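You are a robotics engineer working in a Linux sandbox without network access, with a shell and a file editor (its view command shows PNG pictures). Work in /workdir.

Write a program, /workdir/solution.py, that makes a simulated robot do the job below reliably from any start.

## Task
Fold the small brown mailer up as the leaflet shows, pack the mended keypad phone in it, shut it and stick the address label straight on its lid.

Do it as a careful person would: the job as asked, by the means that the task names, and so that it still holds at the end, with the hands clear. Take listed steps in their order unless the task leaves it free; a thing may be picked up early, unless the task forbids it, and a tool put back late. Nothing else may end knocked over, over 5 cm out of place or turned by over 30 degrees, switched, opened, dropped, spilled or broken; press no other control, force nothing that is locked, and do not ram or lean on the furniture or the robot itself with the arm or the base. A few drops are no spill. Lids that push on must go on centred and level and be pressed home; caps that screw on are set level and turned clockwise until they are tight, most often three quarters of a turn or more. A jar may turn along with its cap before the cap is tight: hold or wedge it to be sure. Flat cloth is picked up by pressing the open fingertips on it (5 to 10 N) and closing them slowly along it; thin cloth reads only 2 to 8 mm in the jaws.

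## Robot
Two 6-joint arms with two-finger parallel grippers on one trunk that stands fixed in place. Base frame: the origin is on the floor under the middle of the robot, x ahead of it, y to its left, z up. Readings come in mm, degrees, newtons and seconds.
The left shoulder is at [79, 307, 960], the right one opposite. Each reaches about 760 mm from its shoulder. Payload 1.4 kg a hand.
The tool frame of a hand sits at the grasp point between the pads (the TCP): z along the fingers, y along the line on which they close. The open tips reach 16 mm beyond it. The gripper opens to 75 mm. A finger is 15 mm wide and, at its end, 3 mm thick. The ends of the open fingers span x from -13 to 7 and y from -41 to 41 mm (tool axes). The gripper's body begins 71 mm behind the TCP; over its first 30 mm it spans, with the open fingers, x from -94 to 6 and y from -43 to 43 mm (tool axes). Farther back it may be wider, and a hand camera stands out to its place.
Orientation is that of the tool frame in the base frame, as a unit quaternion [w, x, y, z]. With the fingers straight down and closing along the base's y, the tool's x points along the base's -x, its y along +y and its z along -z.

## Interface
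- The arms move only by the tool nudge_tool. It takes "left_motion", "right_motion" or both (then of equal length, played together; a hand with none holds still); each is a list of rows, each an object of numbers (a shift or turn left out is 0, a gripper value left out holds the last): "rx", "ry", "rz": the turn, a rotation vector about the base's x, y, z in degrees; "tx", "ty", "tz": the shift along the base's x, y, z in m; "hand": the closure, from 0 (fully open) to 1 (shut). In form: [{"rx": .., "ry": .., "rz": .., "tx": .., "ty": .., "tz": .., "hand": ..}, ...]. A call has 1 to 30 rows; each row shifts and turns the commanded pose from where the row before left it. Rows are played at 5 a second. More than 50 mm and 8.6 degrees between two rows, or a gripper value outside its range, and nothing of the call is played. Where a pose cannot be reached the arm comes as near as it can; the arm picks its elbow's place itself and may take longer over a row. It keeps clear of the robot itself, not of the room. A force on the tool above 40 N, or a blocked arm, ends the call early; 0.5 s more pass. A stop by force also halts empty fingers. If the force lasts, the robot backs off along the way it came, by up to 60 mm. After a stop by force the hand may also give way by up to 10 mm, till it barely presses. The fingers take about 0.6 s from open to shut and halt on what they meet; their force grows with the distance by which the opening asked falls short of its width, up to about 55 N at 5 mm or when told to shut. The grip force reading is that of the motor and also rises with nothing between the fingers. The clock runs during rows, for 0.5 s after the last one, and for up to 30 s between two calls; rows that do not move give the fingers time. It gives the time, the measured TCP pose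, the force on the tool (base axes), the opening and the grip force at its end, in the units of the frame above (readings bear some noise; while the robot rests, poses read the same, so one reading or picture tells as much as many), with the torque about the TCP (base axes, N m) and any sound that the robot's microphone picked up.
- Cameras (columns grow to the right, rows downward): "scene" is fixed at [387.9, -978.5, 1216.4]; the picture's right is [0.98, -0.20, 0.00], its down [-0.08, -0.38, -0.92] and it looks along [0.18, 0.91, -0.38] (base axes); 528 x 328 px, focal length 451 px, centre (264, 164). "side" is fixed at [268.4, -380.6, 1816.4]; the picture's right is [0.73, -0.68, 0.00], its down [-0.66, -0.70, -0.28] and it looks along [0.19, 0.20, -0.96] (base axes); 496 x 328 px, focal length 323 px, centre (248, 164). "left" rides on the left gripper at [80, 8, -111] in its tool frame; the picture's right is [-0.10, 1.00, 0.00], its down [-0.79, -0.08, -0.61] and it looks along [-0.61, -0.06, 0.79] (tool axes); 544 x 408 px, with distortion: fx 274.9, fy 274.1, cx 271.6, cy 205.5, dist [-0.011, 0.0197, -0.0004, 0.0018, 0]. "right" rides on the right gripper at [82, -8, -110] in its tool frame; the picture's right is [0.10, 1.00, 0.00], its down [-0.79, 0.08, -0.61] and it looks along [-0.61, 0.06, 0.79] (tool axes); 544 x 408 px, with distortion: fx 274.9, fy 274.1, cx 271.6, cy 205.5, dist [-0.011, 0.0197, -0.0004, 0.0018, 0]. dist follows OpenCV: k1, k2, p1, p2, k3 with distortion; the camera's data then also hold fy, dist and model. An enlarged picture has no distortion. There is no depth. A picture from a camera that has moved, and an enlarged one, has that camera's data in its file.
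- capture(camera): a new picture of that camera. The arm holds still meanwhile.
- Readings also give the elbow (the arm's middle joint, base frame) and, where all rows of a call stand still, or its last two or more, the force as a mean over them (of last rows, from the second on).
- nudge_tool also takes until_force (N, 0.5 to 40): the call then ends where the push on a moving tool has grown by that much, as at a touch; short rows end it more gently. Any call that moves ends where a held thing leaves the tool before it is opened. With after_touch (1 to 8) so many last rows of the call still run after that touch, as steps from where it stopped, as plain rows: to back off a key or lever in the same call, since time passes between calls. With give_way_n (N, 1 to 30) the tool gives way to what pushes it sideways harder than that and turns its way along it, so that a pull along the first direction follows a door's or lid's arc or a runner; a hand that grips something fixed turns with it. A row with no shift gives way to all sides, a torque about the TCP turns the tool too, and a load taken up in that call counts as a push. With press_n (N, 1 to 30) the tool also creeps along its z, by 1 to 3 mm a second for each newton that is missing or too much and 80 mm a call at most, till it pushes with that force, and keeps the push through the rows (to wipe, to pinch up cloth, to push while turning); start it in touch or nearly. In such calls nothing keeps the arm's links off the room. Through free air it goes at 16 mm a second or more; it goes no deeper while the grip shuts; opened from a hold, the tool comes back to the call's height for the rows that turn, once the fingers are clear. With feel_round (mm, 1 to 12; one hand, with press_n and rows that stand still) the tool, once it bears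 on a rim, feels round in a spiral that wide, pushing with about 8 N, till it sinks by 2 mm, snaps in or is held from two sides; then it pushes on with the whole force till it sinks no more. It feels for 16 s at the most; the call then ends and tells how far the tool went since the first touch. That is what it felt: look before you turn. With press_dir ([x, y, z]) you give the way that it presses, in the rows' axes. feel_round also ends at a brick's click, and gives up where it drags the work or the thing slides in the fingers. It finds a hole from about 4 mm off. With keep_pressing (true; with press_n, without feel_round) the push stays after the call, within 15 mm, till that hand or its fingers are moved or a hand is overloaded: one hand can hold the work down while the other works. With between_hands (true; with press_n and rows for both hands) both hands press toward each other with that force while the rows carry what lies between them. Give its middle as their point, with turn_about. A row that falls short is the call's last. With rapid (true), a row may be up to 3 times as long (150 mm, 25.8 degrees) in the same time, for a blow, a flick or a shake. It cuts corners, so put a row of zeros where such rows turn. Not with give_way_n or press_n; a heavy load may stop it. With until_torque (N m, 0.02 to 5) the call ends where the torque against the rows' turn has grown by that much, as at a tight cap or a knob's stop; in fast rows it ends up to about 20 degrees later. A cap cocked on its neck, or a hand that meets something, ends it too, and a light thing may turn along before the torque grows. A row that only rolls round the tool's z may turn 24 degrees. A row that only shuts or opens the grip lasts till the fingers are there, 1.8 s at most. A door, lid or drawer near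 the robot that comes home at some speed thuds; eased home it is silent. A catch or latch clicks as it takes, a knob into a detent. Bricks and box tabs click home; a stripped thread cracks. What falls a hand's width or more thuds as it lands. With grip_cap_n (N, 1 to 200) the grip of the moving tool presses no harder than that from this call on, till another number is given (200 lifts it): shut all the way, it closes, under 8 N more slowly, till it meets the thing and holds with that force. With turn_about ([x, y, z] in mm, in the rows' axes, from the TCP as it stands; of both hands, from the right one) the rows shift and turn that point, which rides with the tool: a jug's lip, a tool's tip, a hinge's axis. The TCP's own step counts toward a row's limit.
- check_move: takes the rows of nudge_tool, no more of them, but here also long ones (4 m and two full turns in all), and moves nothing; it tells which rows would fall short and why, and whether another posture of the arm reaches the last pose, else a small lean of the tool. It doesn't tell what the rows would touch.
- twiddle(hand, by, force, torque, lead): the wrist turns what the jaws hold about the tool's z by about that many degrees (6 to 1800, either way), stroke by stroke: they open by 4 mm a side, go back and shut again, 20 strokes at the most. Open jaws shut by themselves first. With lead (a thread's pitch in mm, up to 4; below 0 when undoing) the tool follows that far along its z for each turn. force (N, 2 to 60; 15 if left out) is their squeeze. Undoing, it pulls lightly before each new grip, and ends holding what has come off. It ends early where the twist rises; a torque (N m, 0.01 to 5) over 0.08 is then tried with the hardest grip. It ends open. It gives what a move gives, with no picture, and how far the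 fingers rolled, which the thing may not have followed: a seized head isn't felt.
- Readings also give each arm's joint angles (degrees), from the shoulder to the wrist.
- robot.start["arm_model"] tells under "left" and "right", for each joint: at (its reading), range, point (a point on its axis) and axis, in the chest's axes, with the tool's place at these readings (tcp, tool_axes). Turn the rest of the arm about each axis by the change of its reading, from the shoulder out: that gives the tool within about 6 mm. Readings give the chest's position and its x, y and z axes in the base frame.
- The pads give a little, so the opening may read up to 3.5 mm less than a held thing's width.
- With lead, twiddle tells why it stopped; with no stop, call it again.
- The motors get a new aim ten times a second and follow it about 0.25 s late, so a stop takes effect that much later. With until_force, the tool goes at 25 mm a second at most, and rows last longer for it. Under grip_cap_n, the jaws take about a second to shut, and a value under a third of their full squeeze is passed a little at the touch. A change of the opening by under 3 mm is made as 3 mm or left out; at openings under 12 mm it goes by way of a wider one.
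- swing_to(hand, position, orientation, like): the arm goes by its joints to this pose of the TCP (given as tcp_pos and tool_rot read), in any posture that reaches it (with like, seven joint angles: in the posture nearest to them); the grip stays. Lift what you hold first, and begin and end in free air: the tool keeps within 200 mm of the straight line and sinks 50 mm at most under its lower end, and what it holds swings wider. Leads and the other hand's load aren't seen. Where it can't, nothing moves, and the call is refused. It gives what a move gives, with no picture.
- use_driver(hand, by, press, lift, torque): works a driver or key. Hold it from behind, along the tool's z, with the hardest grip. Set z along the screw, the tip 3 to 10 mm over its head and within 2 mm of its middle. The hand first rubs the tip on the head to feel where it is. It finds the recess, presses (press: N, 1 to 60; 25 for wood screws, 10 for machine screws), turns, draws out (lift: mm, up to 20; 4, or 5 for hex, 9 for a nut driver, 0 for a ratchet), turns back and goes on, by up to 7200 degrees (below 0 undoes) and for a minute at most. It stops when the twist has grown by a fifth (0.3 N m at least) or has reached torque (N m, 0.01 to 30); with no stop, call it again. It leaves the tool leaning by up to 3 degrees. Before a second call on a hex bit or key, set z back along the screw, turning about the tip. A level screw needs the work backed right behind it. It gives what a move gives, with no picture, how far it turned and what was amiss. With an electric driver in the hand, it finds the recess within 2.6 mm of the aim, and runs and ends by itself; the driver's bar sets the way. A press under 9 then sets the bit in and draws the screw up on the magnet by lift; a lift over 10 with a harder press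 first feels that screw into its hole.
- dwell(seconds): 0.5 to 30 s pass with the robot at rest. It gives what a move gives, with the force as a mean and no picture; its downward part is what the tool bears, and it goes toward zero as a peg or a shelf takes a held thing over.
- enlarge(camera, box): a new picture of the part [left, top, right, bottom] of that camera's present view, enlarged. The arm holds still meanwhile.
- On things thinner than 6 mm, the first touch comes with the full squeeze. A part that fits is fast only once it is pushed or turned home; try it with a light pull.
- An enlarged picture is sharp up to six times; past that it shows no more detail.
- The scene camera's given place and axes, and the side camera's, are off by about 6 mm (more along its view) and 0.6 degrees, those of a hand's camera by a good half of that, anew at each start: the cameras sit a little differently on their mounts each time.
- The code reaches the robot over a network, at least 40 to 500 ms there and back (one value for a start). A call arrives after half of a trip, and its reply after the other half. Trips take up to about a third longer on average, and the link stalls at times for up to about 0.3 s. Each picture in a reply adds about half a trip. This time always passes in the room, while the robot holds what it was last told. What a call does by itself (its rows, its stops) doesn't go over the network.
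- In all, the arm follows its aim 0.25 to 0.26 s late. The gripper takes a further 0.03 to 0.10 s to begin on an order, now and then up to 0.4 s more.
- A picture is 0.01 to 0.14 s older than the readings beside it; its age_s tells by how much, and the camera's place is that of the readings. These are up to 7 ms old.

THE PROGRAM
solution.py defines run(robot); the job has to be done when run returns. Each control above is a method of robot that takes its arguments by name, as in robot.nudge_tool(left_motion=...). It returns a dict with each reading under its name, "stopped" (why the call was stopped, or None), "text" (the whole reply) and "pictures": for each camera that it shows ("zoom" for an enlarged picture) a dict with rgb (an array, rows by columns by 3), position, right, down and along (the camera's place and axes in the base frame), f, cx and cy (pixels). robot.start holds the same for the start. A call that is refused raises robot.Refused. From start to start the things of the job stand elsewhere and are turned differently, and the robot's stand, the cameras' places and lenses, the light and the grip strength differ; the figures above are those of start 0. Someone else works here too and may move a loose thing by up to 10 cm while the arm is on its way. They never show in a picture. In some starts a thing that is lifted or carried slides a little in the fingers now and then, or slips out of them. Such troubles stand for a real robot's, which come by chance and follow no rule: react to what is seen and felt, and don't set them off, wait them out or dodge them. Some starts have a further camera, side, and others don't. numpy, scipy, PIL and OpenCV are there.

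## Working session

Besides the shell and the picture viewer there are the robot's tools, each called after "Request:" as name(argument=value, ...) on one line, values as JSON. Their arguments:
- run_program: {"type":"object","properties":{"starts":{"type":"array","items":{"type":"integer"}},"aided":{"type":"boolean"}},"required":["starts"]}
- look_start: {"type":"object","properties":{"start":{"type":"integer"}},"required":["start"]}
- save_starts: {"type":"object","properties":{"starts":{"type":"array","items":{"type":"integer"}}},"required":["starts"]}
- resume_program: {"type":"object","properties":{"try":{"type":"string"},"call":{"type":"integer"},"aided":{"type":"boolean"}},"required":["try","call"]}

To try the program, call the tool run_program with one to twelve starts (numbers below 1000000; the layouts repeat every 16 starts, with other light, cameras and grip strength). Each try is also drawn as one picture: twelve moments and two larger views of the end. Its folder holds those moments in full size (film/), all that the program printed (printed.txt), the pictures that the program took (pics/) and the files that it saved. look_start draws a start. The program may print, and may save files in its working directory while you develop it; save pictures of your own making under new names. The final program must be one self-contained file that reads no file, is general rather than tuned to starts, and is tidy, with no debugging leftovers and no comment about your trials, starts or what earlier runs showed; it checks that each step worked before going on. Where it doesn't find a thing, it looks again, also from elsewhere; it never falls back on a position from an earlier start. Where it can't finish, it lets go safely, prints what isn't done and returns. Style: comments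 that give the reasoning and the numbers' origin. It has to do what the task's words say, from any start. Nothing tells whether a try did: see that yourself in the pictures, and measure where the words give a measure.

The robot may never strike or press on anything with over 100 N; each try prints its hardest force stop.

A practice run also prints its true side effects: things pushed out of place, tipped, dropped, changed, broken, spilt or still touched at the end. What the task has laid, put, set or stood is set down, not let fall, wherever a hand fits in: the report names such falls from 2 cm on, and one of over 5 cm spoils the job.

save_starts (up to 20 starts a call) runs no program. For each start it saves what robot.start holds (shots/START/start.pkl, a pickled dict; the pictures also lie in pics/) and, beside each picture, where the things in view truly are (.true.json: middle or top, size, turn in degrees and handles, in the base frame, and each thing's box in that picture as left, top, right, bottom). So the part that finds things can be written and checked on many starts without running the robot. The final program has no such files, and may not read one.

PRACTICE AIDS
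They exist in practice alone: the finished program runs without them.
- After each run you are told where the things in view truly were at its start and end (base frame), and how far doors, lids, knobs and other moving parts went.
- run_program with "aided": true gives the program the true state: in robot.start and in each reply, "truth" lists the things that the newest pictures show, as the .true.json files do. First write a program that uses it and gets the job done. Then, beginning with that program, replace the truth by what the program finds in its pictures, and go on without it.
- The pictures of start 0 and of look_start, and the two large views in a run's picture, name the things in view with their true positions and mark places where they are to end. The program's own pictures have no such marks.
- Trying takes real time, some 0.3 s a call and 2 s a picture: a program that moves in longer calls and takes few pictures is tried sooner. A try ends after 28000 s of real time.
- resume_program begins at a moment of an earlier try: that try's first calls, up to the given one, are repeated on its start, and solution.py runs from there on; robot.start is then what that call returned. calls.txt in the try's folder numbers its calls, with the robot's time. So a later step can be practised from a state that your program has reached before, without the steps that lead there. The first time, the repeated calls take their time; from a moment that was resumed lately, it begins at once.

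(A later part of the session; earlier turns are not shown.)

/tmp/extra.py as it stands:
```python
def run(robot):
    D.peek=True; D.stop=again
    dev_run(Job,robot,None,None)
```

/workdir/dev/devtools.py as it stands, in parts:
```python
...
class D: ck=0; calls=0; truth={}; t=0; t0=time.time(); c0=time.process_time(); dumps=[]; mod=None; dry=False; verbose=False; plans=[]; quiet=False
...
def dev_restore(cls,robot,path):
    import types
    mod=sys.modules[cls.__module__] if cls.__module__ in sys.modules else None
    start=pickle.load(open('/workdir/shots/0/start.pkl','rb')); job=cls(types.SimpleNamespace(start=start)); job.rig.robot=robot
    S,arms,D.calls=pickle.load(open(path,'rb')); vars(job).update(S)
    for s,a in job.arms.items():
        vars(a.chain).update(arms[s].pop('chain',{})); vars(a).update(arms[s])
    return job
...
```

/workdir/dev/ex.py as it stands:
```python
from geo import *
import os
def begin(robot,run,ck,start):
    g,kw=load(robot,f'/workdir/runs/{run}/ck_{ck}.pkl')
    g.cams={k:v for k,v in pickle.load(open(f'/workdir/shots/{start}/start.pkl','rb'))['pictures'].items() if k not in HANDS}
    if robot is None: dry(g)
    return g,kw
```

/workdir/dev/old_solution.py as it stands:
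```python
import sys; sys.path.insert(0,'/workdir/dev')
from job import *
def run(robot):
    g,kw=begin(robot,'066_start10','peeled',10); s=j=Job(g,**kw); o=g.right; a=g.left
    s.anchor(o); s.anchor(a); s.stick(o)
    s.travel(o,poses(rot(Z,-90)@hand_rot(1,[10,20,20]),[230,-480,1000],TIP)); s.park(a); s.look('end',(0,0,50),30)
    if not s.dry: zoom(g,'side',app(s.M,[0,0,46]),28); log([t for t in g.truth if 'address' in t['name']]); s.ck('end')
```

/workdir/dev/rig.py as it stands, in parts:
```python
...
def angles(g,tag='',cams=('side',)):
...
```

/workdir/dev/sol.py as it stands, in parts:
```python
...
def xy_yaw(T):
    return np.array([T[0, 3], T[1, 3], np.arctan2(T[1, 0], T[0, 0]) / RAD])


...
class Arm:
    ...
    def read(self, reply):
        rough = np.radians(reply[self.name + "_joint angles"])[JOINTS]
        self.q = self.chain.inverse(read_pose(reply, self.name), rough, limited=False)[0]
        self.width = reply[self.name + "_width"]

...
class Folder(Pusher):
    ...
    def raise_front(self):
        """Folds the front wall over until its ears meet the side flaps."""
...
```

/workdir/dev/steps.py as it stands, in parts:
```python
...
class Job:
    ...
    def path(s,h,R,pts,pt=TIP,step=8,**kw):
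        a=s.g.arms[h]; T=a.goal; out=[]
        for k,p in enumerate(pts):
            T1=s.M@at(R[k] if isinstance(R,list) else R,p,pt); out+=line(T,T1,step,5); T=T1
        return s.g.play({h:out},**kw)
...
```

```bash
cd /workdir && cat src/50_views.py src/55_things.py
```

```text
# ---------------------------------------------------------------------------------------------------- pictures
def warmth(rgb):
    """The log of red over blue, which shade does not change: 0 on the bench, 0.46 on card, far below 0 on the phone."""
    return np.log((rgb[..., 0] + 6) / (rgb[..., 2] + 6))


def white_point(rgb):
    """A camera's colour cast. The grey bench is the coolest of the large bright things in a picture."""
    smooth = cv2.GaussianBlur(np.float32(rgb), (0, 0), 2)
    bright = smooth[smooth.mean(2) >= min(90, np.percentile(smooth.mean(2), 80))]
    grey = bright[np.abs(warmth(bright) - np.percentile(warmth(bright), 12)) < 0.02].mean(0)
    return grey / grey.mean()


class View:
    """A picture and the true pose of its camera."""

    def __init__(self, picture, T, white=None):
        self.T, self.white = T, white_point(picture["rgb"]) if white is None else white
        self.rgb = np.float32(picture["rgb"] / self.white)
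        self.focal = np.array([picture["f"], picture.get("fy", picture["f"])])
        self.centre = np.array([picture["cx"], picture["cy"]])
        self.distortion = picture.get("dist", np.zeros(5))
        self.size = np.array(self.rgb.shape[1::-1])
        smooth = cv2.GaussianBlur(self.rgb, (0, 0), 0.7)
        self.warmth, self.light = warmth(smooth), smooth.mean(2)
        black = np.uint8((smooth.max(2) < 62) & (np.abs(self.warmth) < 0.2))  # the robot's parts, which hide things
        self.hidden = np.float32(cv2.dilate(cv2.morphologyEx(black, cv2.MORPH_OPEN, np.ones((5, 5))), np.ones((7, 7))))

    def project(self, points, T=None):
        """Pixels of points, with OpenCV's lens model. Points behind the camera land outside the picture."""
        p = apply(inv(self.T if T is None else T), points)
        xy = np.where(p[..., 2:] > 20, p[..., :2] / np.maximum(p[..., 2:], 20), 5.0)
        k1, k2, p1, p2, k3 = self.distortion
        r2 = np.minimum((xy ** 2).sum(-1, keepdims=True), 3)
        tangential = np.array([p2, p1])
        xy = xy * (1 + r2 * (k1 + r2 * (k2 + r2 * k3)) + 2 * (xy @ tangential)[..., None]) + r2 * tangential
        return xy * self.focal + self.centre

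    def inside(self, pixels, border=3):
        return ((pixels > border) & (pixels < self.size - border)).all(-1)

    @staticmethod
    def sample(image, pixels):
        """Values of an image between its pixels, whose middles lie at half numbers."""
        flat = np.float32(pixels.reshape(-1, 2) - 0.5)
        grid = np.resize(flat, (len(flat) // 1000 + 1, 1000, 2))  # remap takes no very long rows
        values = cv2.remap(np.float32(image), grid, None, cv2.INTER_LINEAR, borderMode=cv2.BORDER_REPLICATE)
        return values.reshape(-1, *image.shape[2:])[:len(flat)].reshape(pixels.shape[:-1] + image.shape[2:])

    def brown(self):
        """+1 where the picture shows card, -1 where it shows something else, 0 where the robot hides it."""
        return np.clip((self.warmth - 0.26) / 0.12, -1, 1) * (1 - self.hidden)

    def seen_from_above(self, image, grid):
        pixels = self.project(grid)
        return self.sample(image, pixels) * self.inside(pixels)

    def edges(self, image, points, along, reach, T=None, past_dark=False):
        """Looks for the strongest fall of an image across an outline, within `reach` pixels to either side.

        Gives the pixels found, the outward normals there, and the height of the fall (0 where it cannot be seen).
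        """
        pixels = self.project(points, T)
        normal = unit(self.project(points + along, T) - pixels)[:, ::-1] * (-1, 1)
        steps = np.arange(-reach - 1, reach + 1.01, 0.25)
        probes = pixels[:, None] + steps[:, None] * normal[:, None]
        profile, hidden = self.sample(image, probes), self.hidden * (not past_dark)
        fall, steps = (profile[:, :-8] - profile[:, 8:]) * (self.sample(hidden, probes)[:, 4:-4] < 0.5), steps[4:-4]
        height = fall.max(1, keepdims=True)
        weight = np.maximum(fall - 0.6 * height, 0) * (np.abs(steps - steps[fall.argmax(1), None]) < 2.5)
        found = pixels + normal * ((weight @ steps) / (weight.sum(1) + 1e-9))[:, None]
        return found, normal, height[:, 0] * self.inside(pixels, 4) * (self.sample(hidden, found) < 0.1)


def ground_grid(centre, half, z, pitch):
    """Points on a level, indexed [y, x] like an image."""
    xs, ys = (centre[k] + np.arange(-half[k], half[k] + 1, pitch) for k in (0, 1))
    return lifted(np.stack(np.meshgrid(xs, ys), -1), z)


def match_shape(evidence, grid, outline, yaws, rim):
    """Where an outline best covers positive evidence and has negative evidence in a rim round it.

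    Gives the pose and the score, which is 1 if all of shape and rim agree.
    """
    pitch = grid[0, 1, 0] - grid[0, 0, 0]
    middle = (outline.min(0) + outline.max(0)) / 2
    r = int((np.linalg.norm(outline - middle, axis=1).max() + rim) / pitch) + 1
    evidence, best = np.float32(np.pad(evidence, r)), (-np.inf, None)
    for yaw in yaws:
        R, shape = rot(EZ, yaw)[:2, :2], np.zeros((2 * r + 1, 2 * r + 1), np.uint8)
        cv2.fillPoly(shape, [np.int32(((outline - middle) @ R.T / pitch + r) * 16)], 1, shift=4)
        ring = (cv2.distanceTransform(1 - shape, cv2.DIST_L2, 3) <= rim / pitch) & (shape == 0)
        scores = cv2.matchTemplate(evidence, np.float32(shape / shape.sum() - ring / ring.sum()) / 2, cv2.TM_CCORR)
        _, score, _, (i, j) = cv2.minMaxLoc(scores)
        if score > best[0]:
            best = (score, level(*(grid[j, i, :2] - R @ middle), yaw, grid[0, 0, 2]))
    return best[1], best[0]


def find_blank(views):
    """The flat blank's rough pose anywhere on the bench, and how well it matches."""
    grid = ground_grid((450, 0), (400, 520), TABLE + CARD, 5)
    evidence = np.clip(sum(view.seen_from_above(view.brown(), grid) for view in views) / 2, -1, 1)
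    return match_shape(evidence, grid, BLANK, range(-180, 180, 4), 25)


BLANK_EDGE = edge_samples(BLANK, 4)


def camera_from_blank(view, M):
    """The camera's pose in the frame of the flat blank, and the information matrix of that fit; None if it fails.

    The pose read from the motors is some degrees off, so the blank is first matched as a whole.
    """
    grid = ground_grid(apply(M, (0, 70, 0)), (320, 320), TABLE + CARD, 4)
    yaw = xy_yaw(M)[2]
    rough, _ = match_shape(view.seen_from_above(view.brown(), grid), grid, BLANK, yaw + np.arange(-12, 13, 3), 25)
    T, (points, along) = inv(rough) @ view.T, BLANK_EDGE
    image = cv2.GaussianBlur(view.rgb[..., 0] - view.rgb[..., 2], (0, 0), 0.6)
    for reach in (24, 16, 10, 6, 4, 3, 3):
        found, normal, height = view.edges(image, points, along, reach, T)
        use = height > 12
        if use.sum() < 60:
            return None

        def misfit(x):
            pixels = view.project(points[use], T @ pose(from_rotvec(x[3:] / 200), x[:3]))
            return ((pixels - found[use]) * normal[use]).sum(1)

        fit = least_squares(misfit, np.zeros(6), loss="cauchy", f_scale=max(0.4, reach / 8))
        T = T @ pose(from_rotvec(fit.x[3:] / 200), fit.x[:3])
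    dev_log("  blank fit", use.sum(), round(float(np.median(np.abs(fit.fun))), 2), verbose=True)  #DEV
    return (T, fit.jac.T @ fit.jac) if np.median(np.abs(fit.fun)) < 0.3 and use.sum() > 100 else None


def calibrate_arms(arms, M, sightings):
    """Fits both arms' 18 numbers and the blank's pose to sightings (arm, joint angles, camera pose, information).

    Gives the blank's pose, and each sighting's remaining misfit in mm.
    """
    spread = np.r_[30, 30, 10, np.tile([2] * 6 + [3] * 3 + [0.3] * 3 + [10, 10, 5, 1, 1, 1], 2)]  # of the priors
    prior = np.r_[0, 0, 0, np.tile(np.eye(18)[16] * SHOULDER_TILT, 2)]
    first, x, start = {-1: 3, 1: 21}, prior.copy(), xy_yaw(M)
    for _ in range(5):
        M, rows, values, misfits = level(*(start + x[:3])), [np.diag(1 / spread)], [(prior - x) / spread], []
        for side, arm in arms.items():
            arm.calibrate(x[first[side]:first[side] + 18])
        for arm, q, seen, information in sightings:
            T, J = arm.chain.jacobian(q + arm.zero)
            camera = arm.base @ T @ arm.mount

            def at_camera(twists, origin):
                moved = twists[:3] + np.cross(twists[3:].T, camera[:3, 3] - origin).T
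                return np.vstack([camera[:3, :3].T @ moved, camera[:3, :3].T @ twists[3:] * 200])

            free, by_joints = np.diag([1, 1, 1, RAD, RAD, RAD]), at_camera(J, (arm.base @ T)[:3, 3]) * RAD
            slope = np.zeros((6, 39))
            slope[:, :3] = -at_camera(free[:, [0, 1, 5]], M[:3, 3])
            slope[:, first[arm.side]:first[arm.side] + 18] = np.hstack(
                [by_joints, np.diag([1, 1, 1] + [200 * RAD] * 3), at_camera(free, arm.chain.points[0])])
            error = diff(inv(camera) @ M @ seen, np.eye(4)) * (1, 1, 1, 200, 200, 200)
            # Edges are good to 0.6 pixels, and the joints to 0.05 degrees.
            noise = np.linalg.inv(information) * 0.6 ** 2 + by_joints @ by_joints.T * 0.05 ** 2 + np.eye(6) * 0.01
            whiten = np.linalg.inv(np.linalg.cholesky(noise))
            whiten /= np.sqrt(1 + (whiten @ error) @ (whiten @ error) / 400)  # a stray sighting counts little
            rows.append(whiten @ slope)
            values.append(whiten @ error)
            misfits.append(np.linalg.norm(apply(M @ seen @ inv(arm.mount), TIP) - apply(arm.base @ T, TIP)))
        x += np.linalg.lstsq(np.vstack(rows), np.concatenate(values), rcond=None)[0]
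    dev_log("  cal", x[3:21], x[21:], verbose=True)  #DEV
    return M, np.array(misfits)


# ---------------------------------------------------------------------------------------------------- other things
# Sizes as measured in calibrated pictures; the leaflet is an A3 board that leans back on a stand.
PHONE = np.array([112, 48, 17.0])
FEEDER = np.array([120, 118, 75.0])
LABEL = np.array([60, 90.0])
LABEL_OUT = 38  # the label's middle lies this far in front of the feeder's
LEAFLET = np.array([420, 297.0])
LEAFLET_SLOPE = 60


def mosaic(views, image, grid):
    """The median of what the views show at the points of a grid; only what truly lies there is sharp in it."""
    layers = []
    for view in views:
        pixels = view.project(grid)
        layers.append(np.where(view.inside(pixels) & (view.sample(view.hidden, pixels) < 0.1),
                               view.sample(image(view), pixels), np.nan))
    layers, count = np.sort(layers, 0), np.isfinite(layers).sum(0)
    return np.take_along_axis(layers, np.maximum(count - 1, 0)[None] // 2, 0)[0]


def find_bench(views, M):
    """The bench's near edge (x) and left edge (y), and the pose of the leaflet's foot (None if it is not seen).

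    The bench is square to the robot. It is the coolest grey in sight; floor, walls and paper are all warmer.
    """
    grid = ground_grid((550, 50), (400, 550), TABLE, 4)
    warm = cv2.medianBlur(np.float32(np.nan_to_num(mosaic(views, lambda view: view.warmth, grid), nan=-1)), 3)
    known = (warm > -0.1) & (BLANK_SHAPE.distance(apply(inv(M), grid)) > 6)
    bench = np.clip((0.03 - warm) / 0.02, -1, 1) * known
    xs, ys = grid[0, :, 0], grid[:, 0, 1]
    # The corner that has the most bench beyond it and to its right.
    covered = np.cumsum(np.cumsum(bench[:, xs < 620][:, ::-1], 1)[:, ::-1], 0)
    j, i = np.unravel_index(covered.argmax(), covered.shape)
    near, left = xs[i], ys[j]
    paper = -bench * ((grid[..., 0] > near + 250) & (grid[..., 1] < left))
    foot, score = match_shape(paper, grid, rectangle(LEAFLET[0], 40) + (0, 20), range(-120, -59, 2), 24)
    return near, left, foot if score > 0.3 else None


def blue_patches(view):
    """The outlines of blue things. The phone is blue all round its dark face, so their hulls show all of it."""
    blue = np.uint8((view.warmth < -0.35) & (view.rgb[..., 2] > 30))
    contours = cv2.findContours(cv2.morphologyEx(blue, cv2.MORPH_CLOSE, np.ones((9, 9))), cv2.RETR_EXTERNAL,
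                                cv2.CHAIN_APPROX_SIMPLE)[0]
    return [hull for hull in map(cv2.convexHull, contours) if cv2.contourArea(hull) > 80]


def find_phone(views, floor=TABLE):
    """The pose of the middle of the phone's underside, or None. Fits a box with round corners to its silhouettes."""
    grid, patches, evidence = ground_grid((470, 0), (330, 520), floor + PHONE[2], 4), [], 0
    for view in views:
        patches.append(blue_patches(view))
        filled = cv2.drawContours(np.zeros_like(view.light), patches[-1], -1, 1.0, cv2.FILLED)
        evidence = evidence + view.seen_from_above(filled - (1 - filled) * (1 - view.hidden), grid)
    rough, score = match_shape(np.clip(evidence, -1, 1), grid, rectangle(*PHONE[:2]), range(-90, 90, 6), 16)
    if score < 0.4:
        return None
    corners = np.vstack([rectangle(*(PHONE[:2] - cut)) for cut in ((0, 12), (3.5, 3.5), (12, 0))])
    corners = np.vstack([lifted(corners, 2), lifted(corners, PHONE[2] - 1)])
    directions, extents = np.array([(cos(a), sin(a)) for a in range(0, 360, 15)]), []
    for view, hulls in zip(views, patches):
        middle = view.project(rough[:3, 3]).tolist()
        for hull in (h[:, 0] + 0.5 for h in hulls if cv2.pointPolygonTest(h, middle, False) > 0):
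            farthest = hull[(hull @ directions.T).argmax(0)]
            free = view.inside(farthest) & (view.sample(view.hidden, farthest + 4 * directions) < 0.1)
            extents.append((view, directions[free], (farthest * directions).sum(1)[free]))
    if sum(len(extent) for _, _, extent in extents) < 12:
        return None

    def misfit(x):  # x[3] lets the blur of the pictures widen all silhouettes alike
        points = apply(level(*x[:3], floor), corners)
        return np.concatenate([(view.project(points) @ ways.T).max(0) + x[3] - extent for view, ways, extent in extents])

    return level(*least_squares(misfit, [*xy_yaw(rough), 0], loss="cauchy", f_scale=0.7).x[:3], floor)


def whiteness(view):
    """+1 on the label, with its print closed over, about 0 on the bench, and -1 on the dark feeder."""
    bench = np.median(view.light[(np.abs(view.warmth) < 0.03) & (view.light > 90)])
    closed = cv2.morphologyEx(view.light, cv2.MORPH_CLOSE, np.ones((9, 9)))
    return np.interp(closed / min(bench, 195), (0.45, 1, 1.2), (-1, 0, 1)) * (view.warmth < 0.08)


def fit_label(views, make, x, spread, reaches=(10, 6, 4, 3)):
    """Moves the label's outline make(x) onto its edges in the pictures; `spread` is how well x is known already.

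    Gives x and the share of the outline that was found where the fit has it.
    """
    (points, along), start = edge_samples(rectangle(*LABEL), 3), np.r_[x, 0.0]
    x = start  # its last number lets the blur of the pictures widen the outline
    for reach in reaches:
        L, edges = make(x[:-1]), []
        for view in views:
            found, normal, height = view.edges(view.light, apply(L, points), along @ L[:3, :3].T, reach, past_dark=True)
            edges.append((view, points[height > 12], found[height > 12], normal[height > 12]))

        def misfit(x):
            return np.concatenate([((view.project(apply(make(x[:-1]), p)) - found) * normal).sum(1) + x[-1]
                                   for view, p, found, normal in edges] + [(x - start) / np.r_[spread, 0.3] * 0.5])

        fit = least_squares(misfit, x, loss="cauchy", f_scale=reach / 6)
        x = fit.x
    return x[:-1], (np.abs(fit.fun[:-len(x)]) < 1.5).sum() / len(points) / len(views)


def find_label(views):
    """The pose of the label on its feeder, or None. Its free end (-Y) points roughly at the robot."""
    top = TABLE + FEEDER[2]
    grid, corners = ground_grid((470, 0), (330, 560), top, 3), lifted(rectangle(*LABEL))
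    evidence = sum(view.seen_from_above(whiteness(view), grid) for view in views)
    rough, score = match_shape(np.clip(evidence / min(2, len(views)), -1, 1), grid, rectangle(*LABEL), range(-150, -29, 4), 12)
    views = [view for view in views if view.inside(view.project(apply(rough, corners))).all()
             and view.sample(whiteness(view), view.project(apply(rough, 0.8 * corners))).min() > 0]
    if score < 0.4 or not views:
        return None
    x, share = fit_label(views, lambda x: level(*x, top), xy_yaw(rough), [20, 20, 10])
    dev_log("  label", x, round(score, 2), round(share, 2), len(views), verbose=True)  #DEV
    return level(*x, top) if share > 0.35 else None
```

```bash
cd /workdir && cat dev/devtools.py tools/go.sh tools/dry.sh tools/log.py; ls; ls runs 2>/dev/null | tail -5
```

```text
import numpy as np, glob, pickle, time, os, sys, traceback
np.set_printoptions(precision=1,suppress=True,linewidth=220)
class D: ck=0; calls=0; truth={}; t=0; t0=time.time(); c0=time.process_time(); dumps=[]; mod=None; dry=False; verbose=False; plans=[]; quiet=False
class StopRun(Exception): pass
def dev_log(*a,verbose=False):
    if D.quiet: return
    if a and a[0]=='>>' and D.stop and D.stop(*a[1:]): raise StopRun
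    if a[0]=='>>': a=(*a,'@%d'%D.ck)
    for n in ['verbose.txt']+['log.txt']*(not verbose):
        with open(n,'a') as f: print(*a,file=f)
SHORT={'right ':'R','left ':'L','front ':'f','back ':'b','inner wall':'in','outer wall':'out','wall top':'top','lid wing':'wing','tuck flap':'tuck','fwall':'front','bwall':'back'}
def short(n):
    n=n[19:]
    for k,v in SHORT.items(): n=n.replace(k,v)
    return n
def dev_call(rig,name,r):
    D.calls+=1; D.t=r.get('t',D.t)
    if name in('capture','enlarge'):
        for t in r.get('truth') or []: D.truth[t['name']]=dict(t,call=D.calls)
    else:
        note=[l for l in r.get('text','').split('\n') if l and not l.startswith(('t:','left_','right_','chest','stops so far')) and 'joints allow' not in l]
        if note and not D.dry: dev_log('  note#%d'%D.calls,' | '.join(note)[:300])
def true_state(age=4):
    A={};m=None
    for n,t in D.truth.items():
        if D.calls-t['call']>=age: continue
        if 'now' in t: A[short(n)]=t['now']
        if n=='small brown mailer': m=np.r_[t['centre'][:2],t['yaw']]
    return m,A
def clock(): return '#%d t%.0f wall%.0f cpu%.0f'%(D.calls,D.t,time.time()-D.t0,time.process_time()-D.c0)
def dev_truth(job,tag):
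    m,A=true_state(); M=job.M; e=np.array([M[0,3],M[1,3],np.degrees(np.arctan2(M[1,0],M[0,0]))])
    s=' '.join('%s=%d%s'%(k,round(v),'(%+d)'%round(v-A[k]) if k in A and abs(v-A[k])>=2.5 else '' if k in A or not A else '?') for k,v in job.angles.items() if abs(v)>=2.5 or abs(A.get(k,0))>=2.5)
    dev_log('[%s %s]'%(tag,clock()),e,'' if m is None else 'err %s'%((e-m+180)%360-180),s)
def plain(x):
    if type(x).__name__=='View': return dict(rgb=np.rint(x.rgb*x.white).astype(np.uint8),f=x.focal[0],fy=x.focal[1],cx=x.centre[0],cy=x.centre[1],dist=x.distortion,T=x.T)
    if isinstance(x,(list,tuple)): return [plain(v) for v in x]
    return x
def dev_dump(tag,*a):
    if D.dry: return
    with open('dump.pkl','ab') as f: pickle.dump((tag,D.calls,plain(a),dict(D.truth)),f)
def dev_plan(job,arm,x,gaps):
    w=sorted(gaps.items(),key=lambda kv:kv[1])[:3]; who=sys._getframe(2).f_code.co_name; D.plans.append((who,w[0][1],w[0][0],gaps['reach']))
    dev_log('  plan',who,arm.name,np.rint(x).astype(int),' '.join('%s %d'%(k,min(v,99)) for k,v in w),verbose=w[0][1]>-8)
def dev_route(job,arm,T,w,other,spare):
    if spare<-3:
        g=job.gaps(arm,T,w,other=other); k=min(g,key=lambda k:g[k][0]); dev_log('  route',arm.name,k,int(g[k][0]),sys._getframe(3).f_code.co_name,verbose=spare>-10)
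def dev_checkpoint(job,tag=''):
    if D.dry: return
    S={k:v for k,v in vars(job).items() if k not in('rig','arms')}
    arms={s:dict(vars(a),chain=vars(a.chain)) for s,a in job.arms.items()}
    pickle.dump((S,arms,D.calls),open('ck_%d.pkl'%D.calls,'wb')); D.ck=D.calls
def dev_restore(cls,robot,path):
    import types
    mod=sys.modules[cls.__module__] if cls.__module__ in sys.modules else None
    start=pickle.load(open('/workdir/shots/0/start.pkl','rb')); job=cls(types.SimpleNamespace(start=start)); job.rig.robot=robot
    S,arms,D.calls=pickle.load(open(path,'rb')); vars(job).update(S)
    for s,a in job.arms.items():
        vars(a.chain).update(arms[s].pop('chain',{})); vars(a).update(arms[s])
    return job
def dumps(path):
    out=[]
    with open(path+'/dump.pkl','rb') as f:
        while True:
            try: out.append(pickle.load(f))
            except EOFError: return out
D.peek=False; D.G=None; D.aided=True; D.stop=None
def _level(x,y,yaw):
    c,s=np.cos(np.radians(yaw)),np.sin(np.radians(yaw)); return np.array([[c,-s,0,x],[s,c,0,y],[0,0,1,743.],[0,0,0,1]])
def dev_gauge(job):
    m,A=true_state(50)
    if m is not None: job.G=job.M@np.linalg.inv(_level(*m))
def zoom_box(job,name,half,z=40):
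    p=job.fixed[name]; d=job.M[:3,3]+[0,0,z]-p['position']; c=np.array([d@p['right'],d@p['down']])/(d@p['along'])*p['f']+[p['cx'],p['cy']]; h=half*p['f']/(d@p['along'])
    H,W=p['shape'][:2]; return [int(max(0,c[0]-h*1.3)),int(max(0,c[1]-h)),int(min(W,c[0]+h*1.3)),int(min(H,c[1]+h))]
def fixed_cams(job):
    if not hasattr(job,'fixed'): job.fixed={n:dict({k:np.array(v) for k,v in p.items() if k in('position','right','down','along','f','cx','cy')},shape=p['rgb'].shape) for n,p in job.rig.robot.start['pictures'].items() if n in('scene','side')}
def state_text(A): return ' '.join('%s=%d'%(k,round(v)) for k,v in sorted(A.items()) if abs(v)>=2.5)
def dev_peek(job,tag):
    if not D.peek or D.dry: return
    fixed_cams(job); job.rig.call('enlarge',camera='scene',box=zoom_box(job,'scene',130)); m,A=true_state(1)
    dev_log('   ~',tag,'#%d'%D.calls,m,state_text(A))
def dev_look(job,views):
    fixed_cams(job); r=job.rig.call('enlarge',camera='scene',box=zoom_box(job,'scene',190,50))
    m,A=true_state(3); prior=(job.M.copy(),dict(job.angles)); ph=D.truth.get('mended keypad phone')
    if m is not None: job.M=job.G@_level(*m)
    job.angles.update({k:v for k,v in A.items() if k in job.angles})
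    dev_dump('look',views,prior,(job.M,dict(job.angles),list(A)),{k:v for k,v in r['pictures']['zoom'].items()},job.G)
    if ph and not job.packed and D.calls-ph['call']<3:
        P=job.G@_level(*ph['centre'][:2],ph['yaw']); P[2,3]=740; job.note_phone(P)
    M=job.M; dev_log('[%s]'%clock(),np.array([M[0,3],M[1,3],np.degrees(np.arctan2(M[1,0],M[0,0]))]).round(),state_text(job.angles),'' if len(A)==16 else 'unseen '+' '.join(k for k in job.angles if k not in A))
def dev_run(Job,robot,ck=None,first=None):
    try:
        if ck: job=dev_restore(Job,robot,glob.glob('/workdir/runs/%s_start*/ck_%d.pkl'%ck[:2] if len(ck)<3 else '/workdir/runs/%s_start%d/ck_%d.pkl'%(ck[0],ck[2],ck[1]))[0])
        else: job=Job(robot); job.survey(); job.park()
        D.job=job
        if first: first(job)
        job.finish()
    except StopRun: pass
    except Exception: dev_log(traceback.format_exc()[-900:])
    dev_log('END',clock())
def again(n,*a,most=2):
    "true when a step other than a pinch has been tried `most` times, or the mailer was slid 4 times for it"
    return (n!='pinch' and D.job.tries[n,a]>=most+(n=='raise_back')) or D.job.slides[n,a]>=4
#!/bin/bash
# go.sh 'setup code' [ck tuple] [first]
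cd /workdir; printf 'def run(robot):\n    %s\n    dev_run(Job,robot,%s,%s)\n' "${1:-pass}" "${2:-None}" "${3:-None}" > /tmp/extra.py; python3 tools/build.py /tmp/extra.py
#!/bin/bash
for S in "$@"; do ( mkdir -p /workdir/runs/dry_start$S; cd /workdir/runs/dry_start$S; python3 /workdir/dev/fake.py $S 2>&1 | tail -4 ) & [ $(jobs -r | wc -l) -ge 2 ] && wait -n; done; wait
for S in "$@"; do echo "S$S: $(grep -c '>>' /workdir/runs/dry_start$S/log.txt) steps, last $(grep '>>' /workdir/runs/dry_start$S/log.txt | tail -1)"; python3 /workdir/tools/log.py dry $S | grep 'station\|FAIL\|route' | sed 's/@0 //; s/plan [a-zA-Z_ ]*-[0-9]*;//g' | cut -c1-150 | head -${N:-8}; done
"""log.py run start [first call] [last call] [v]: one line per step"""
import sys,re
run,S=sys.argv[1:3]; a=[int(x) for x in sys.argv[3:] if x.isdigit()]+[0,0][len([x for x in sys.argv[3:] if x.isdigit()]):]; lo,hi=a[0],a[1] or 1e9; V='v' in sys.argv
L=open(f'/workdir/runs/{run}_start{S}/'+('verbose.txt' if V else 'log.txt')).read().split('\n')
state={}; cur=0; line=''; seen=set(); out=[]
def tidy(s): return re.sub(r'\[ ','[',re.sub(r' +',' ',re.sub(r'np.float64|array|\.(?=[ \]])','',s))).strip()
def flush():
    global line
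    if line and lo<=cur<=hi: out.append(line if V else line[:330])
    line=''
def changes(l,keep):
    A={k:int(v) for k,v in re.findall(r'(\w+)=(-?\d+)',l)}; d=' '.join(f'{k}={A.get(k,0)}' for k in dict.fromkeys([*A,*(state if keep else [])]) if abs(A.get(k,0)-state.get(k,0))>=3)
    if keep:
        for k in list(state)+list(A):
            if abs(A.get(k,0)-state.get(k,0))>=3: state[k]=A.get(k,0)
    return d
for l in L:
    if l.startswith('>>'):
        flush(); cur=int(l.split('@')[1]); line='@%d '%cur+l[3:].split('@')[0].strip()+':'; seen=set()
    elif l.startswith('[#'):
        p=re.findall(r'\[([-\d. ]+)\]',l); line+=(' \n  => ' if V else ' ')+'('+tidy(p[0])+') '+changes(l.split('unseen')[0].split('|')[0],True)+(' |'+l.split('|',1)[1] if '|' in l else '')
    elif l.startswith('   ~'):
        if V: p=re.findall(r'\[([-\d. ]+)\]',l); line+='\n  ~'+l[4:].split('#')[0]+(tidy(p[0]) if p else '')+' '+changes(l,False)
    elif 'note#' in l:
        k=re.findall(r"meet the [\w' ]+|limit at \d+ N|left the tool|\w+ \w+ leant|hand on the other arm|click|thud|blocked",l) or [l.split(' ',3)[-1][:70]]
        for x in k:
            if x not in seen: seen.add(x); line+=' !'+x+';'
    elif 'station' in l and l.rstrip().split('->')[-1].count('None'): continue
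    elif l.lstrip().startswith(('plan ','route ')) and not V:
        t=tidy(l); t=re.sub(r'\[.*\] ','',t); t=' '.join(t.split()[:5]).replace('__init__ ','')
        if len(seen)<3 and t[:14] not in seen: seen.add(t[:14]); line+=' '+t+';'
    elif any(k in l for k in('blank fit','anchored','cal [','misfits','foothold' if not V else 'cal [')): continue
    elif l.strip(): line+=('\n  ' if V else ' ')+tidy(l)[:400 if V else 110]+';'*(not V)
flush(); print('\n'.join(out[:int(1e9) if V else 45]))
dev
pics
runs
shots
solution.py
src
start0
tools
view
072_start4
072_start5
073_start0
dry_start11
dry_start9
```

```bash
cd /workdir && python3 tools/log.py 072 11 | tail -16; echo; python3 tools/log.py 072 11 444 445 v; python3 tools/log.py 072 5 383 384 v; grep -n "def roll\|def latch\|def squeeze" dev/job.py dev/steps.py dev/old_solution.py
```

```text
@176 pinch front: (419 10 -94.) front=16
@190 pinch front: (420 10 -94.) front=26
@204 lift_front: (424 8 -92.) front=40
@223 prop_back: (431 6 -90.) back=42 front=31
@246 raise_back: (425 -2 -90.) back=71
@266 raise_back: (417 -0 -87.) Lbear=-17 Rbear=-17 back=85
@290 raise_front: !meet the other arm; !left forearm leant; (398 17 -89.) back=80 front=45
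@315 raise_front: (398 17 -89.) front=84
@342 fold_ear 1 back: (398 17 -89.) Rbear=84
@361 fold_ear 1 front: (397 18 -89.) Rfear=82
@380 fold_ear -1 back: (398 16 -90.) Lbear=82
@399 fold_ear -1 front: (398 16 -90.) Lfear=84 front=80
@418 lift_side -1: (396 15 -90.) Lout=41
@444 roll_side -1: !left the tool; (403 16 -98.) Lin=77 Lout=52 Ltop=35 Lwing=31 Rfear=77 back=89 front=84 lid=-9
@488 flatten_wing -1: (403 16 -98.) Lwing=26
@505 flatten_wing -1: (402 15 -98.)  END #522 t1010 wall902 cpu35;

@444 roll_side -1:
  plan __init__ left [5 0 16] tuck 10 Lwing 10 lid 11
  plan __init__ right [39 4 -79] Rwing 8 Rfear 8 Rin 10
  plan __init__ left [5 0 16] tuck 10 Lwing 10 lid 11
  plan __init__ right [39 4 -79] Rwing 8 Rfear 8 Rin 10
  press lag [-2.5 1.3 6.3] -0.3863287180305335
  ~ held 392 20 -90. Rbear=89 Rfear=85 back=85 front=88 !left the tool;
  guide 1.0:F0,0 e-1,3 w0 | 1.5:F-0,1 e1,3 w0 | 2.0:F-0,1 e2,1 w0 | 3.0:F0,1 e1,-3 w1 | 3.5:F1,0 e-1,-6 w0 | 4.0:F1,-0 e-2,-9 w-1 | 5.0:F2,-2 e-1,-6 w1 | 5.5:F2,-3 e-2,-8 w0 | 6.0:F3,-4 e-1,-2 w0
  ~ guided 392 20 -90. Lbear=90 Lfear=90 Lin=117 Lout=90 Ltop=15 Rbear=92 Rfear=88 back=85 front=89
  ~ upright 404 21 -97. Lbear=90 Lfear=90 Lin=135 Lout=90 Ltop=22 Lwing=41 Rbear=92 back=85 front=90
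  squeezed 9.7 [-90.6 26.1 18.6]
  ~ squeezed 403 21 -96. Lbear=90 Lfear=90 Lin=123 Lout=91 Ltop=56 Rbear=92 back=86 front=90
  roll 4 4.5 600 10.4
  roll 8 8.4 600 12.7
  roll 12 11.6 600 14.6
  roll 16 15.7 663 17.1
  roll 20 19.7 708 19.8
  roll 22 22.1 752 21.5
  roll 24 23.8 740 22.6
  ~ rolled 403 21 -96. Lbear=90 Lfear=90 Lin=108 Lout=91 Ltop=72 Rbear=92 back=86 front=90
  plan viewpoint left [27 55 335] Lin 24 Lout 25 Lfear 25
  plan viewpoint right [27 55 335] other arm 23 front 25 Rfear 25
  route left tuck -3 look 
  => (403 16 -98.) Lin=77 Lout=52 Ltop=35 Lwing=31 Rfear=77 back=89 front=84 lid=-9
@383 roll_side -1:
  plan __init__ left [5 1 19] lid 10 Lwing 10 tuck 11
  plan __init__ right [44 4 -78] Rwing 8 Rin 8 Rfear 8
  plan __init__ left [5 1 19] lid 10 Lwing 10 tuck 11
  plan __init__ right [44 4 -78] Rwing 8 Rin 8 Rfear 8
  press lag [-2.6 1.5 7.7] -1.2142017885809864
  ~ held 408 -20 -80. Rfear=87 front=87 !left the tool;
  guide 1.0:F0,0 e-3,0 w0 | 1.5:F-0,0 e1,1 w-0 | 2.0:F-0,1 e-0,-0 w-0 | 3.0:F-0,1 e3,-3 w1 | 3.5:F1,-0 e-2,-7 w-0 | 4.0:F1,-1 e-4,-8 w-1 | 5.0:F1,-2 e-1,-7 w-1 | 5.5:F2,-3 e-1,-4 w-2 | 6.0:F3,-3 e-2,-4 w-0
  ~ guided 409 -22 -80. Lbear=90 Lfear=90 Lin=106 Lout=90 Ltop=18 Rbear=92 Rfear=90 front=89
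  ~ upright 409 -23 -80. Lbear=90 Lfear=90 Lin=126 Lout=90 Ltop=36 Rbear=92 Rfear=90 front=88
  squeezed 8.2 [-88 5 22.3]
  ~ squeezed 409 -23 -80. Lbear=90 Lfear=90 Lin=123 Lout=91 Ltop=56 Rbear=92 Rfear=90 front=88
  roll 4 2.9 600 9.5
  roll 8 7.2 767 11.4
  roll 12 10.3 893 13.0
  roll 16 14.8 1146 15.3
  roll 20 19.1 1326 17.6
  roll 22 21.2 1455 18.9
  roll 24 22.8 1576 19.9
  ~ rolled 409 -23 -80. Lbear=90 Lfear=90 Lin=115 Lout=91 Ltop=65 Rbear=92 Rfear=90 front=89 !limit at 45 N;
  FAILED stopped in row 2 (left hand): the force on the tool passed its limit at 45 N (the readings are from after the stop); the commanded pose is now the measured one
  plan viewpoint left [27 55 335] Lout 25 Lfear 42 trunk 46
  plan viewpoint right [27 55 335] Rfear 16 front 16 other arm 27
  route right other arm -32 look 
  => (399 -18 -75.) Lin=72 Lout=52 Ltop=37 Rbear=80 front=84
dev/job.py:301:    def latch(s,a,side,C,tilt=30,deep=20):
dev/job.py:310:        def roll(lam):
```

```bash
cd /workdir && sed -n 262,335p dev/job.py; ls runs/072_start11/pics | tail -40 | head -30
```

```text
        K=np.array([[0,b,lean,60,d0,0],[4,(b+46)/2,lean,55,d0,0],[6,46,lean,45,d0+2,0],[6,46,lean,24,24,0],[6,46,lean,3,24,0],[30,40,20,3,24,0],[55,32,3,3,24,0],[78,22,-10,3,24,0]],float)
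        def key(u,x):
            k=[np.interp(u,np.arange(len(K)),c) for c in K.T]; A={S+'out':k[0],S+'top':0,S+'in':k[1]}; pt=np.array([0,-side*k[3]/2,16-k[4]]); p=s.spot(S+'in',side*194.3,Y,0,A)
            n=np.cross(p-s.spot(S+('in' if u<3 else 'out'),side*(148 if u<3 else 93),Y,-1.5,A),[0,side,0]); f=np.interp(u,[4,7],[0,1])
            return at(rot([0,1,0],side*k[2])@rot([1,0,0],x[0]*(1-f)+x[1]*f)@FRONT,p,pt),pt,k[3]*(k[3]>3),n/np.linalg.norm(n),A
        us=np.arange(len(K)); states=[{**s.A,**key(u,(0,0))[4]} for u in us]
        T,x=s.best(a,lambda x:np.array([[key(u,v[[0,0]])[0] for u in us] for v in x]),[5],[20],K[:,3],states,(S+'in',S+'top',S+'out'),tag='lift')
        along=lambda u:key(u,x[[0,0]])[:4]; P=lambda u:s.M@along(u)[0]
        H=s.plan_hold(o,[20,-4,25,60],[25,10,25,60],[s.A],cloud(a,T,K[:,3]),30); out=s.M[:3,:3]@X
        s.hold(o,H,w=30)
        s.travel(a,shift(T[0],out*22+Z*35),60,grip_cap_n=200,rest=0); s.run(a,[shift(T[0],out*16)],step=10,free=True); s.run(a,[T[0]],step=5); s.report(a,T[0],along(0)[1])
        s.follow(a,along,0,2,1,.8,.5,most=5,tol=3); s.look('scooped',(side*150,0,20),30)
        s.run(a,[P(3)],w=24,force=s.M[:3,:3]@along(3)[3]*1.5,rest=0); s.run(a,[P(4)],w=0,step=3,rest=4,grip_cap_n=30); log('  clamp',a.width); s.look('clamped',(side*150,0,20),30)
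        s.follow(a,along,4,7,.75,.3,3,most=9,tol=3); s.g.call('dwell',seconds=3); s.look('lifted',(side*120,0,40),40)
        s.run(a,[P(6),P(5.4)],step=8,rest=0); s.g.play({a.name:[a.goal]*2},grip={a.name:45},free=False,rest=0); s.run(a,[shift(a.goal,-a.goal[:3,2]*45)],step=14)
        s.look('rest',(side*120,0,40),40,guess={S+'out':42,S+'in':30})
    def side(s,side,Y=-4,watch=(),rails=False,held=False):
        a=s.arm(side); o=s.mate(a); S='R' if side>0 else 'L'; b=[s.A[S+n] for n in ('out','top','in')]; X=np.array([side,0,0.])
        # out, top, in, r, stand-off, lean, outer finger's X
        K=np.array([[*b,18,14,42,44],[*b,18,2,42,44],[78,b[1]+8,b[2]+6,15,2,44,50],[95,max(b[1]+8,16),max(b[2]+6,42),14,1,44,52],[97,42,48,15,1,42,48],
                    [90,55,55,17,1,45,98],[88,66,70,17,0,46,96.5],[89,72,85,20,0,26,95.5],[90,70,104,24,0,0,94.5]],float)
        def state(k):
            A={S+'out':k[0],S+'top':k[1],S+'in':k[2]}; return A,s.spot(S+'in',side*(148+k[3]),Y,k[4],A)
        W=[k[6] if k[6]<80 else (k[6]-side*state(k)[1][0])/np.cos(k[5]*RAD) for k in K]; K=np.c_[K,W]
        def key(u,x=(0,0,0)):
            k=[np.interp(u,np.arange(len(K)),c) for c in K.T]; A,p=state(k); w=k[7]; pt=TIP+[0,side*w/2,0]; f=np.interp(u,[1,4],[1,0])
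            return at(rot([0,1,0],side*k[5])@rot([1,0,0],x[0]*f+x[2]*(1-f))@rot(Z,side*x[1]*f)@FRONT,p,pt),pt,w,A
        us=np.arange(len(K)); states=[{**s.A,**key(u)[3]} for u in us]
        T,x=s.best(a,lambda x:np.array([[key(u,v)[0] for u in us] for v in x]),[5,0,10],[20,20,15],K[:,7],states,(S+'in',S+'top',S+'out',S+'fear',S+'bear'),tag='side')
        along=lambda u:key(u,x)[:3]; out=s.M[:3,:3]@X; C=(side*90,0,25)
        if not held: s.hold(o,s.plan_hold(o,[20,-4,25,60],[25,10,25,60],[s.A],cloud(a,T[:7],K[:7,7]),30),w=30)
        s.travel(a,shift(T[0],out*15+Z*20),W[0],grip_cap_n=20,rest=0); s.run(a,T[:1],step=10,free=True); s.report(a,T[0],along(0)[1])
        F=s.guide(a,along,[0,1,1.5,2,3,3.5,4,5,5.5,6],-X*.5,most=8,watch=watch); s.A.update(key(6)[3]); s.ck('half'); s.unhold(o)
        if rails: s.look('unheld'); s.press_ears(o,s.plan_ears(o,cloud(a,[s.M@along(u)[0] for u in (6,7,8)],30)),24)
        else: s.park(o)
        s.look('before',C,20); K2=[along(u) for u in np.linspace(6,8,9)[1:]]
        s.g.play({a.name:[s.M@k[0] for k in K2]},grip={a.name:[max(k[2],14) for k in K2]},force={a.name:-Z*4},free=False); s.look('upright',C,20)
        s.latch(a,side,C)
        if rails: s.unhold(o); s.park(o)
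    def latch(s,a,side,C,tilt=30,deep=20):
        R=s.M[:3,:3]; R0=rot([1,0,0],tilt)@FRONT; play=lambda Ts,F,**kw:s.g.play({a.name:Ts},force={a.name:F},free=False,**kw)
        p=s.tip(a.name); N=3
        for n in range(5):
            play([s.M@at(R0,[p[0],p[1],deep])]*(1+3*(n==0)),-Z*N,grip={a.name:0},grip_cap_n=7); z=s.tip(a.name)[2]; log('  down',N,z,a.width)
            if z<deep+4: break
            N+=min(3,.3*(z-deep))
        s.look('light',C,25); play([a.pose()]*4,-Z*8,grip_cap_n=50); log(a.width,s.tip(a.name)); s.look('firm',C,25); s.ck('firm')
        T0=a.pose(); d=(46.5-s.tip(a.name)[2])/np.cos(tilt*RAD); axis=R@[0,-side,0]; pivot=app(T0,[0,-side*4.5,16-d])
        def roll(lam):
            w=9*np.cos(lam*RAD)+(d+9*np.sin(lam*RAD))*np.tan(lam*RAD); return at(rot(axis,lam)@T0[:3,:3],pivot,[0,-side*w/2,16-d])
        tq=0; lam=0
        for want in (4,8,12,16,20,22):
            tq=max(tq,600); r=play([roll((lam+want)/2),roll(want)],[0,0,-16,*TIP,*(axis*tq)],grip_cap_n=35); lam=want
            got=diff(a.pose(),T0)[3:]@axis/RAD; log(want,got,int(tq),a.width,pd(diff(a.pose(),a.goal)),s.g.last[a.name+'_grip_force']); s.look('roll %d'%want,C,20)
            if 'click' in r.get('text',''): break
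            tq=np.clip(tq+(want-got)*150,0,2400)
        s.g.play({a.name:[roll(lam*f) for f in (.6,.3,0)]},grip={a.name:[30,40,50]},free=False,rest=2); s.look('opened',C,20); s.ck('opened')
    def slide(s,a,goal):
        side=-a.side; G=at(rot([1,0,0],10)@FRONT,[side*90,-4,26]); T=s.M@G
        if np.linalg.norm(a.tip()-app(T,TIP))>25: s.travel(a,shift(T,Z*50),50,grip_cap_n=20,rest=0)
        s.run(a,[T],step=10); s.g.play({a.name:[T]*6},grip={a.name:0},free=False,grip_cap_n=20); log('  gripped',a.width)
        n=int(max(np.linalg.norm((goal@G)[:3,3]-T[:3,3])/15,np.linalg.norm(diff(goal,s.M)[3:])/RAD/4,2))
        s.g.play({a.name:[m@G for m in interp(s.M,goal,n)]},force={a.name:-Z},free=False); s.M=goal
        s.g.play({a.name:[a.goal]*3},grip={a.name:50},free=False); s.run(a,[shift(a.goal,Z*55)],step=14); s.look('slid')
    def plan_ears(s,a,other):
        side=-a.side; S='R' if side>0 else 'L'; A0=dict(s.A); pt=np.array([-26.,0,-8.4])
        def key(f,up=0):
            A={**A0,**{n:A0[n]+(92-A0[n])*f for n in ('front','back')}}; F=frames(A)
            p,q=[app(F[S+n],[side*127,sy*(54+37.4),-1.5]) for n,sy in (('fear',-1),('bear',1))]
            return (p+q)/2+Z*up,q[1]-p[1]-4,A
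        K=[key(0,45),key(0,10)]+[key(f) for f in (0,.33,.66,1)]; w=np.array([k[1] for k in K]); P=np.array([k[0] for k in K])
        make=lambda x:poses(hand_rot(side,x)[:,None],np.broadcast_to(P,(len(x),)+P.shape),pt)
        T,x=s.best(a,make,[42,0,-90],[10,5,15],w,[k[2] for k in K],(S+'fear',S+'bear'),other,'ears')
        return inv(s.M)@T,w,pt
486_zoom.json
486_zoom.png
493_left.json
493_left.png
494_right.json
494_right.png
495_zoom.json
495_zoom.png
502_zoom.json
502_zoom.png
515_zoom.json
515_zoom.png
517_zoom.json
517_zoom.png
523_zoom.json
523_zoom.png
531_zoom.json
531_zoom.png
539_left.json
539_left.png
540_right.json
540_right.png
541_zoom.json
541_zoom.png
551_zoom.json
551_zoom.png
556_left.json
556_left.png
558_right.json
558_right.png
```

```bash
cd /workdir && cat tools/ed.py tools/build.py && cat > dev/off.py <<'EOF'
"""offline helpers: J(run,call,start) restores a checkpoint; logs go to stdout"""
import sys,os,types; sys.path.insert(0,'/workdir/dev'); os.makedirs('/tmp/off',exist_ok=True); os.chdir('/tmp/off')
import devtools; from devtools import D
def _log(*a,verbose=False):
    if not D.quiet: print(*a)
devtools.dev_log=_log
import sol; from sol import *; sol.dev_log=_log; D.dry=True
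def J(run,call,start):
    j=devtools.dev_restore(sol.Job,None,'/workdir/runs/%s_start%d/ck_%d.pkl'%(run,start,call)); D.job=j; return j
EOF
python3 tools/build.py only; head -30 dev/sol.py | tail -22; cat > /tmp/t.py <<'EOF'
exec(open('/workdir/dev/off.py').read())
for ck in (('072',290,11),('072',231,4)):
    j=J(*ck); print(xy_yaw(j.M),j.angles['front'],j.angles['back']); next(j.raise_front())
EOF
python3 /tmp/t.py
```

```text
"""edit helper: sub(file, old, new)"""
import glob
def sub(f,old,new,n=1):
    p=glob.glob(f'/workdir/src/{f}*')[0]; s=open(p).read(); assert s.count(old)>=1 and (n==0 or s.count(old)==n),(s.count(old),old); open(p,'w').write(s.replace(old,new))
def cut(f,start,end,new):
    """replaces from start up to (not including) end"""
    p=glob.glob(f'/workdir/src/{f}*')[0]; s=open(p).read(); assert s.count(start)==1,(s.count(start),start); i=s.index(start); j=s.index(end,i+len(start)) if end else len(s); open(p,'w').write(s[:i]+new+s[j:])
"""build.py [final] [main.py]: joins src/*.py into solution.py"""
import sys,glob,re
final='final' in sys.argv; extra=[a for a in sys.argv[1:] if a.endswith('.py')]
text=''.join(open(f).read() for f in sorted(glob.glob('/workdir/src/*.py')))
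dev=text.replace('import cv2\n',"import sys; sys.path.insert(0,'/workdir/dev')\nfrom devtools import *\nimport cv2\n",1)
open('/workdir/dev/sol.py','w').write(dev)
if final: out=''.join(l for l in text.splitlines(True) if not l.rstrip().endswith('#DEV'))
else: out=dev+''.join('\n\n'+open(f).read() for f in extra)
compile(out,'solution.py','exec')
if 'only' not in sys.argv: open('/workdir/solution.py','w').write(out)
print(len(out.splitlines()),'lines')
2037 lines
upper face, X to the right wall, Y to the back wall and Z up. "side" is +1 for right and -1 for left.
"""
from collections import Counter, namedtuple

import sys; sys.path.insert(0,'/workdir/dev')
from devtools import *
import cv2
import numpy as np
from scipy.optimize import least_squares
from scipy.spatial import cKDTree
from scipy.spatial.transform import Rotation

RAD = np.pi / 180
EX, EY, EZ = np.eye(3)
TABLE = 740.0  # height of the bench, as the fixed cameras see it; the calibration refers both arms to it
CARD = 3.0  # thickness of the card


class Failed(Exception):
    """A step cannot be planned, or did not go as planned."""


[417.4  -0.  -87. ] 31.3 85
  plan __init__ right [44 16 36 34 15 -4] Rwing 11 front 11 Rfear 14
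  plan plan_hold left [ 1 19 32  1  0] front 4 lid 6 other arm 6
[422.7   8.6 -84. ] 30.2 84.8
  plan __init__ right [ 33  26  29  42  18 -16] trunk 10 Rwing 11 front 15
  plan plan_hold left [-3 19 32  0  0] front 5 lid 7 other arm 9
```

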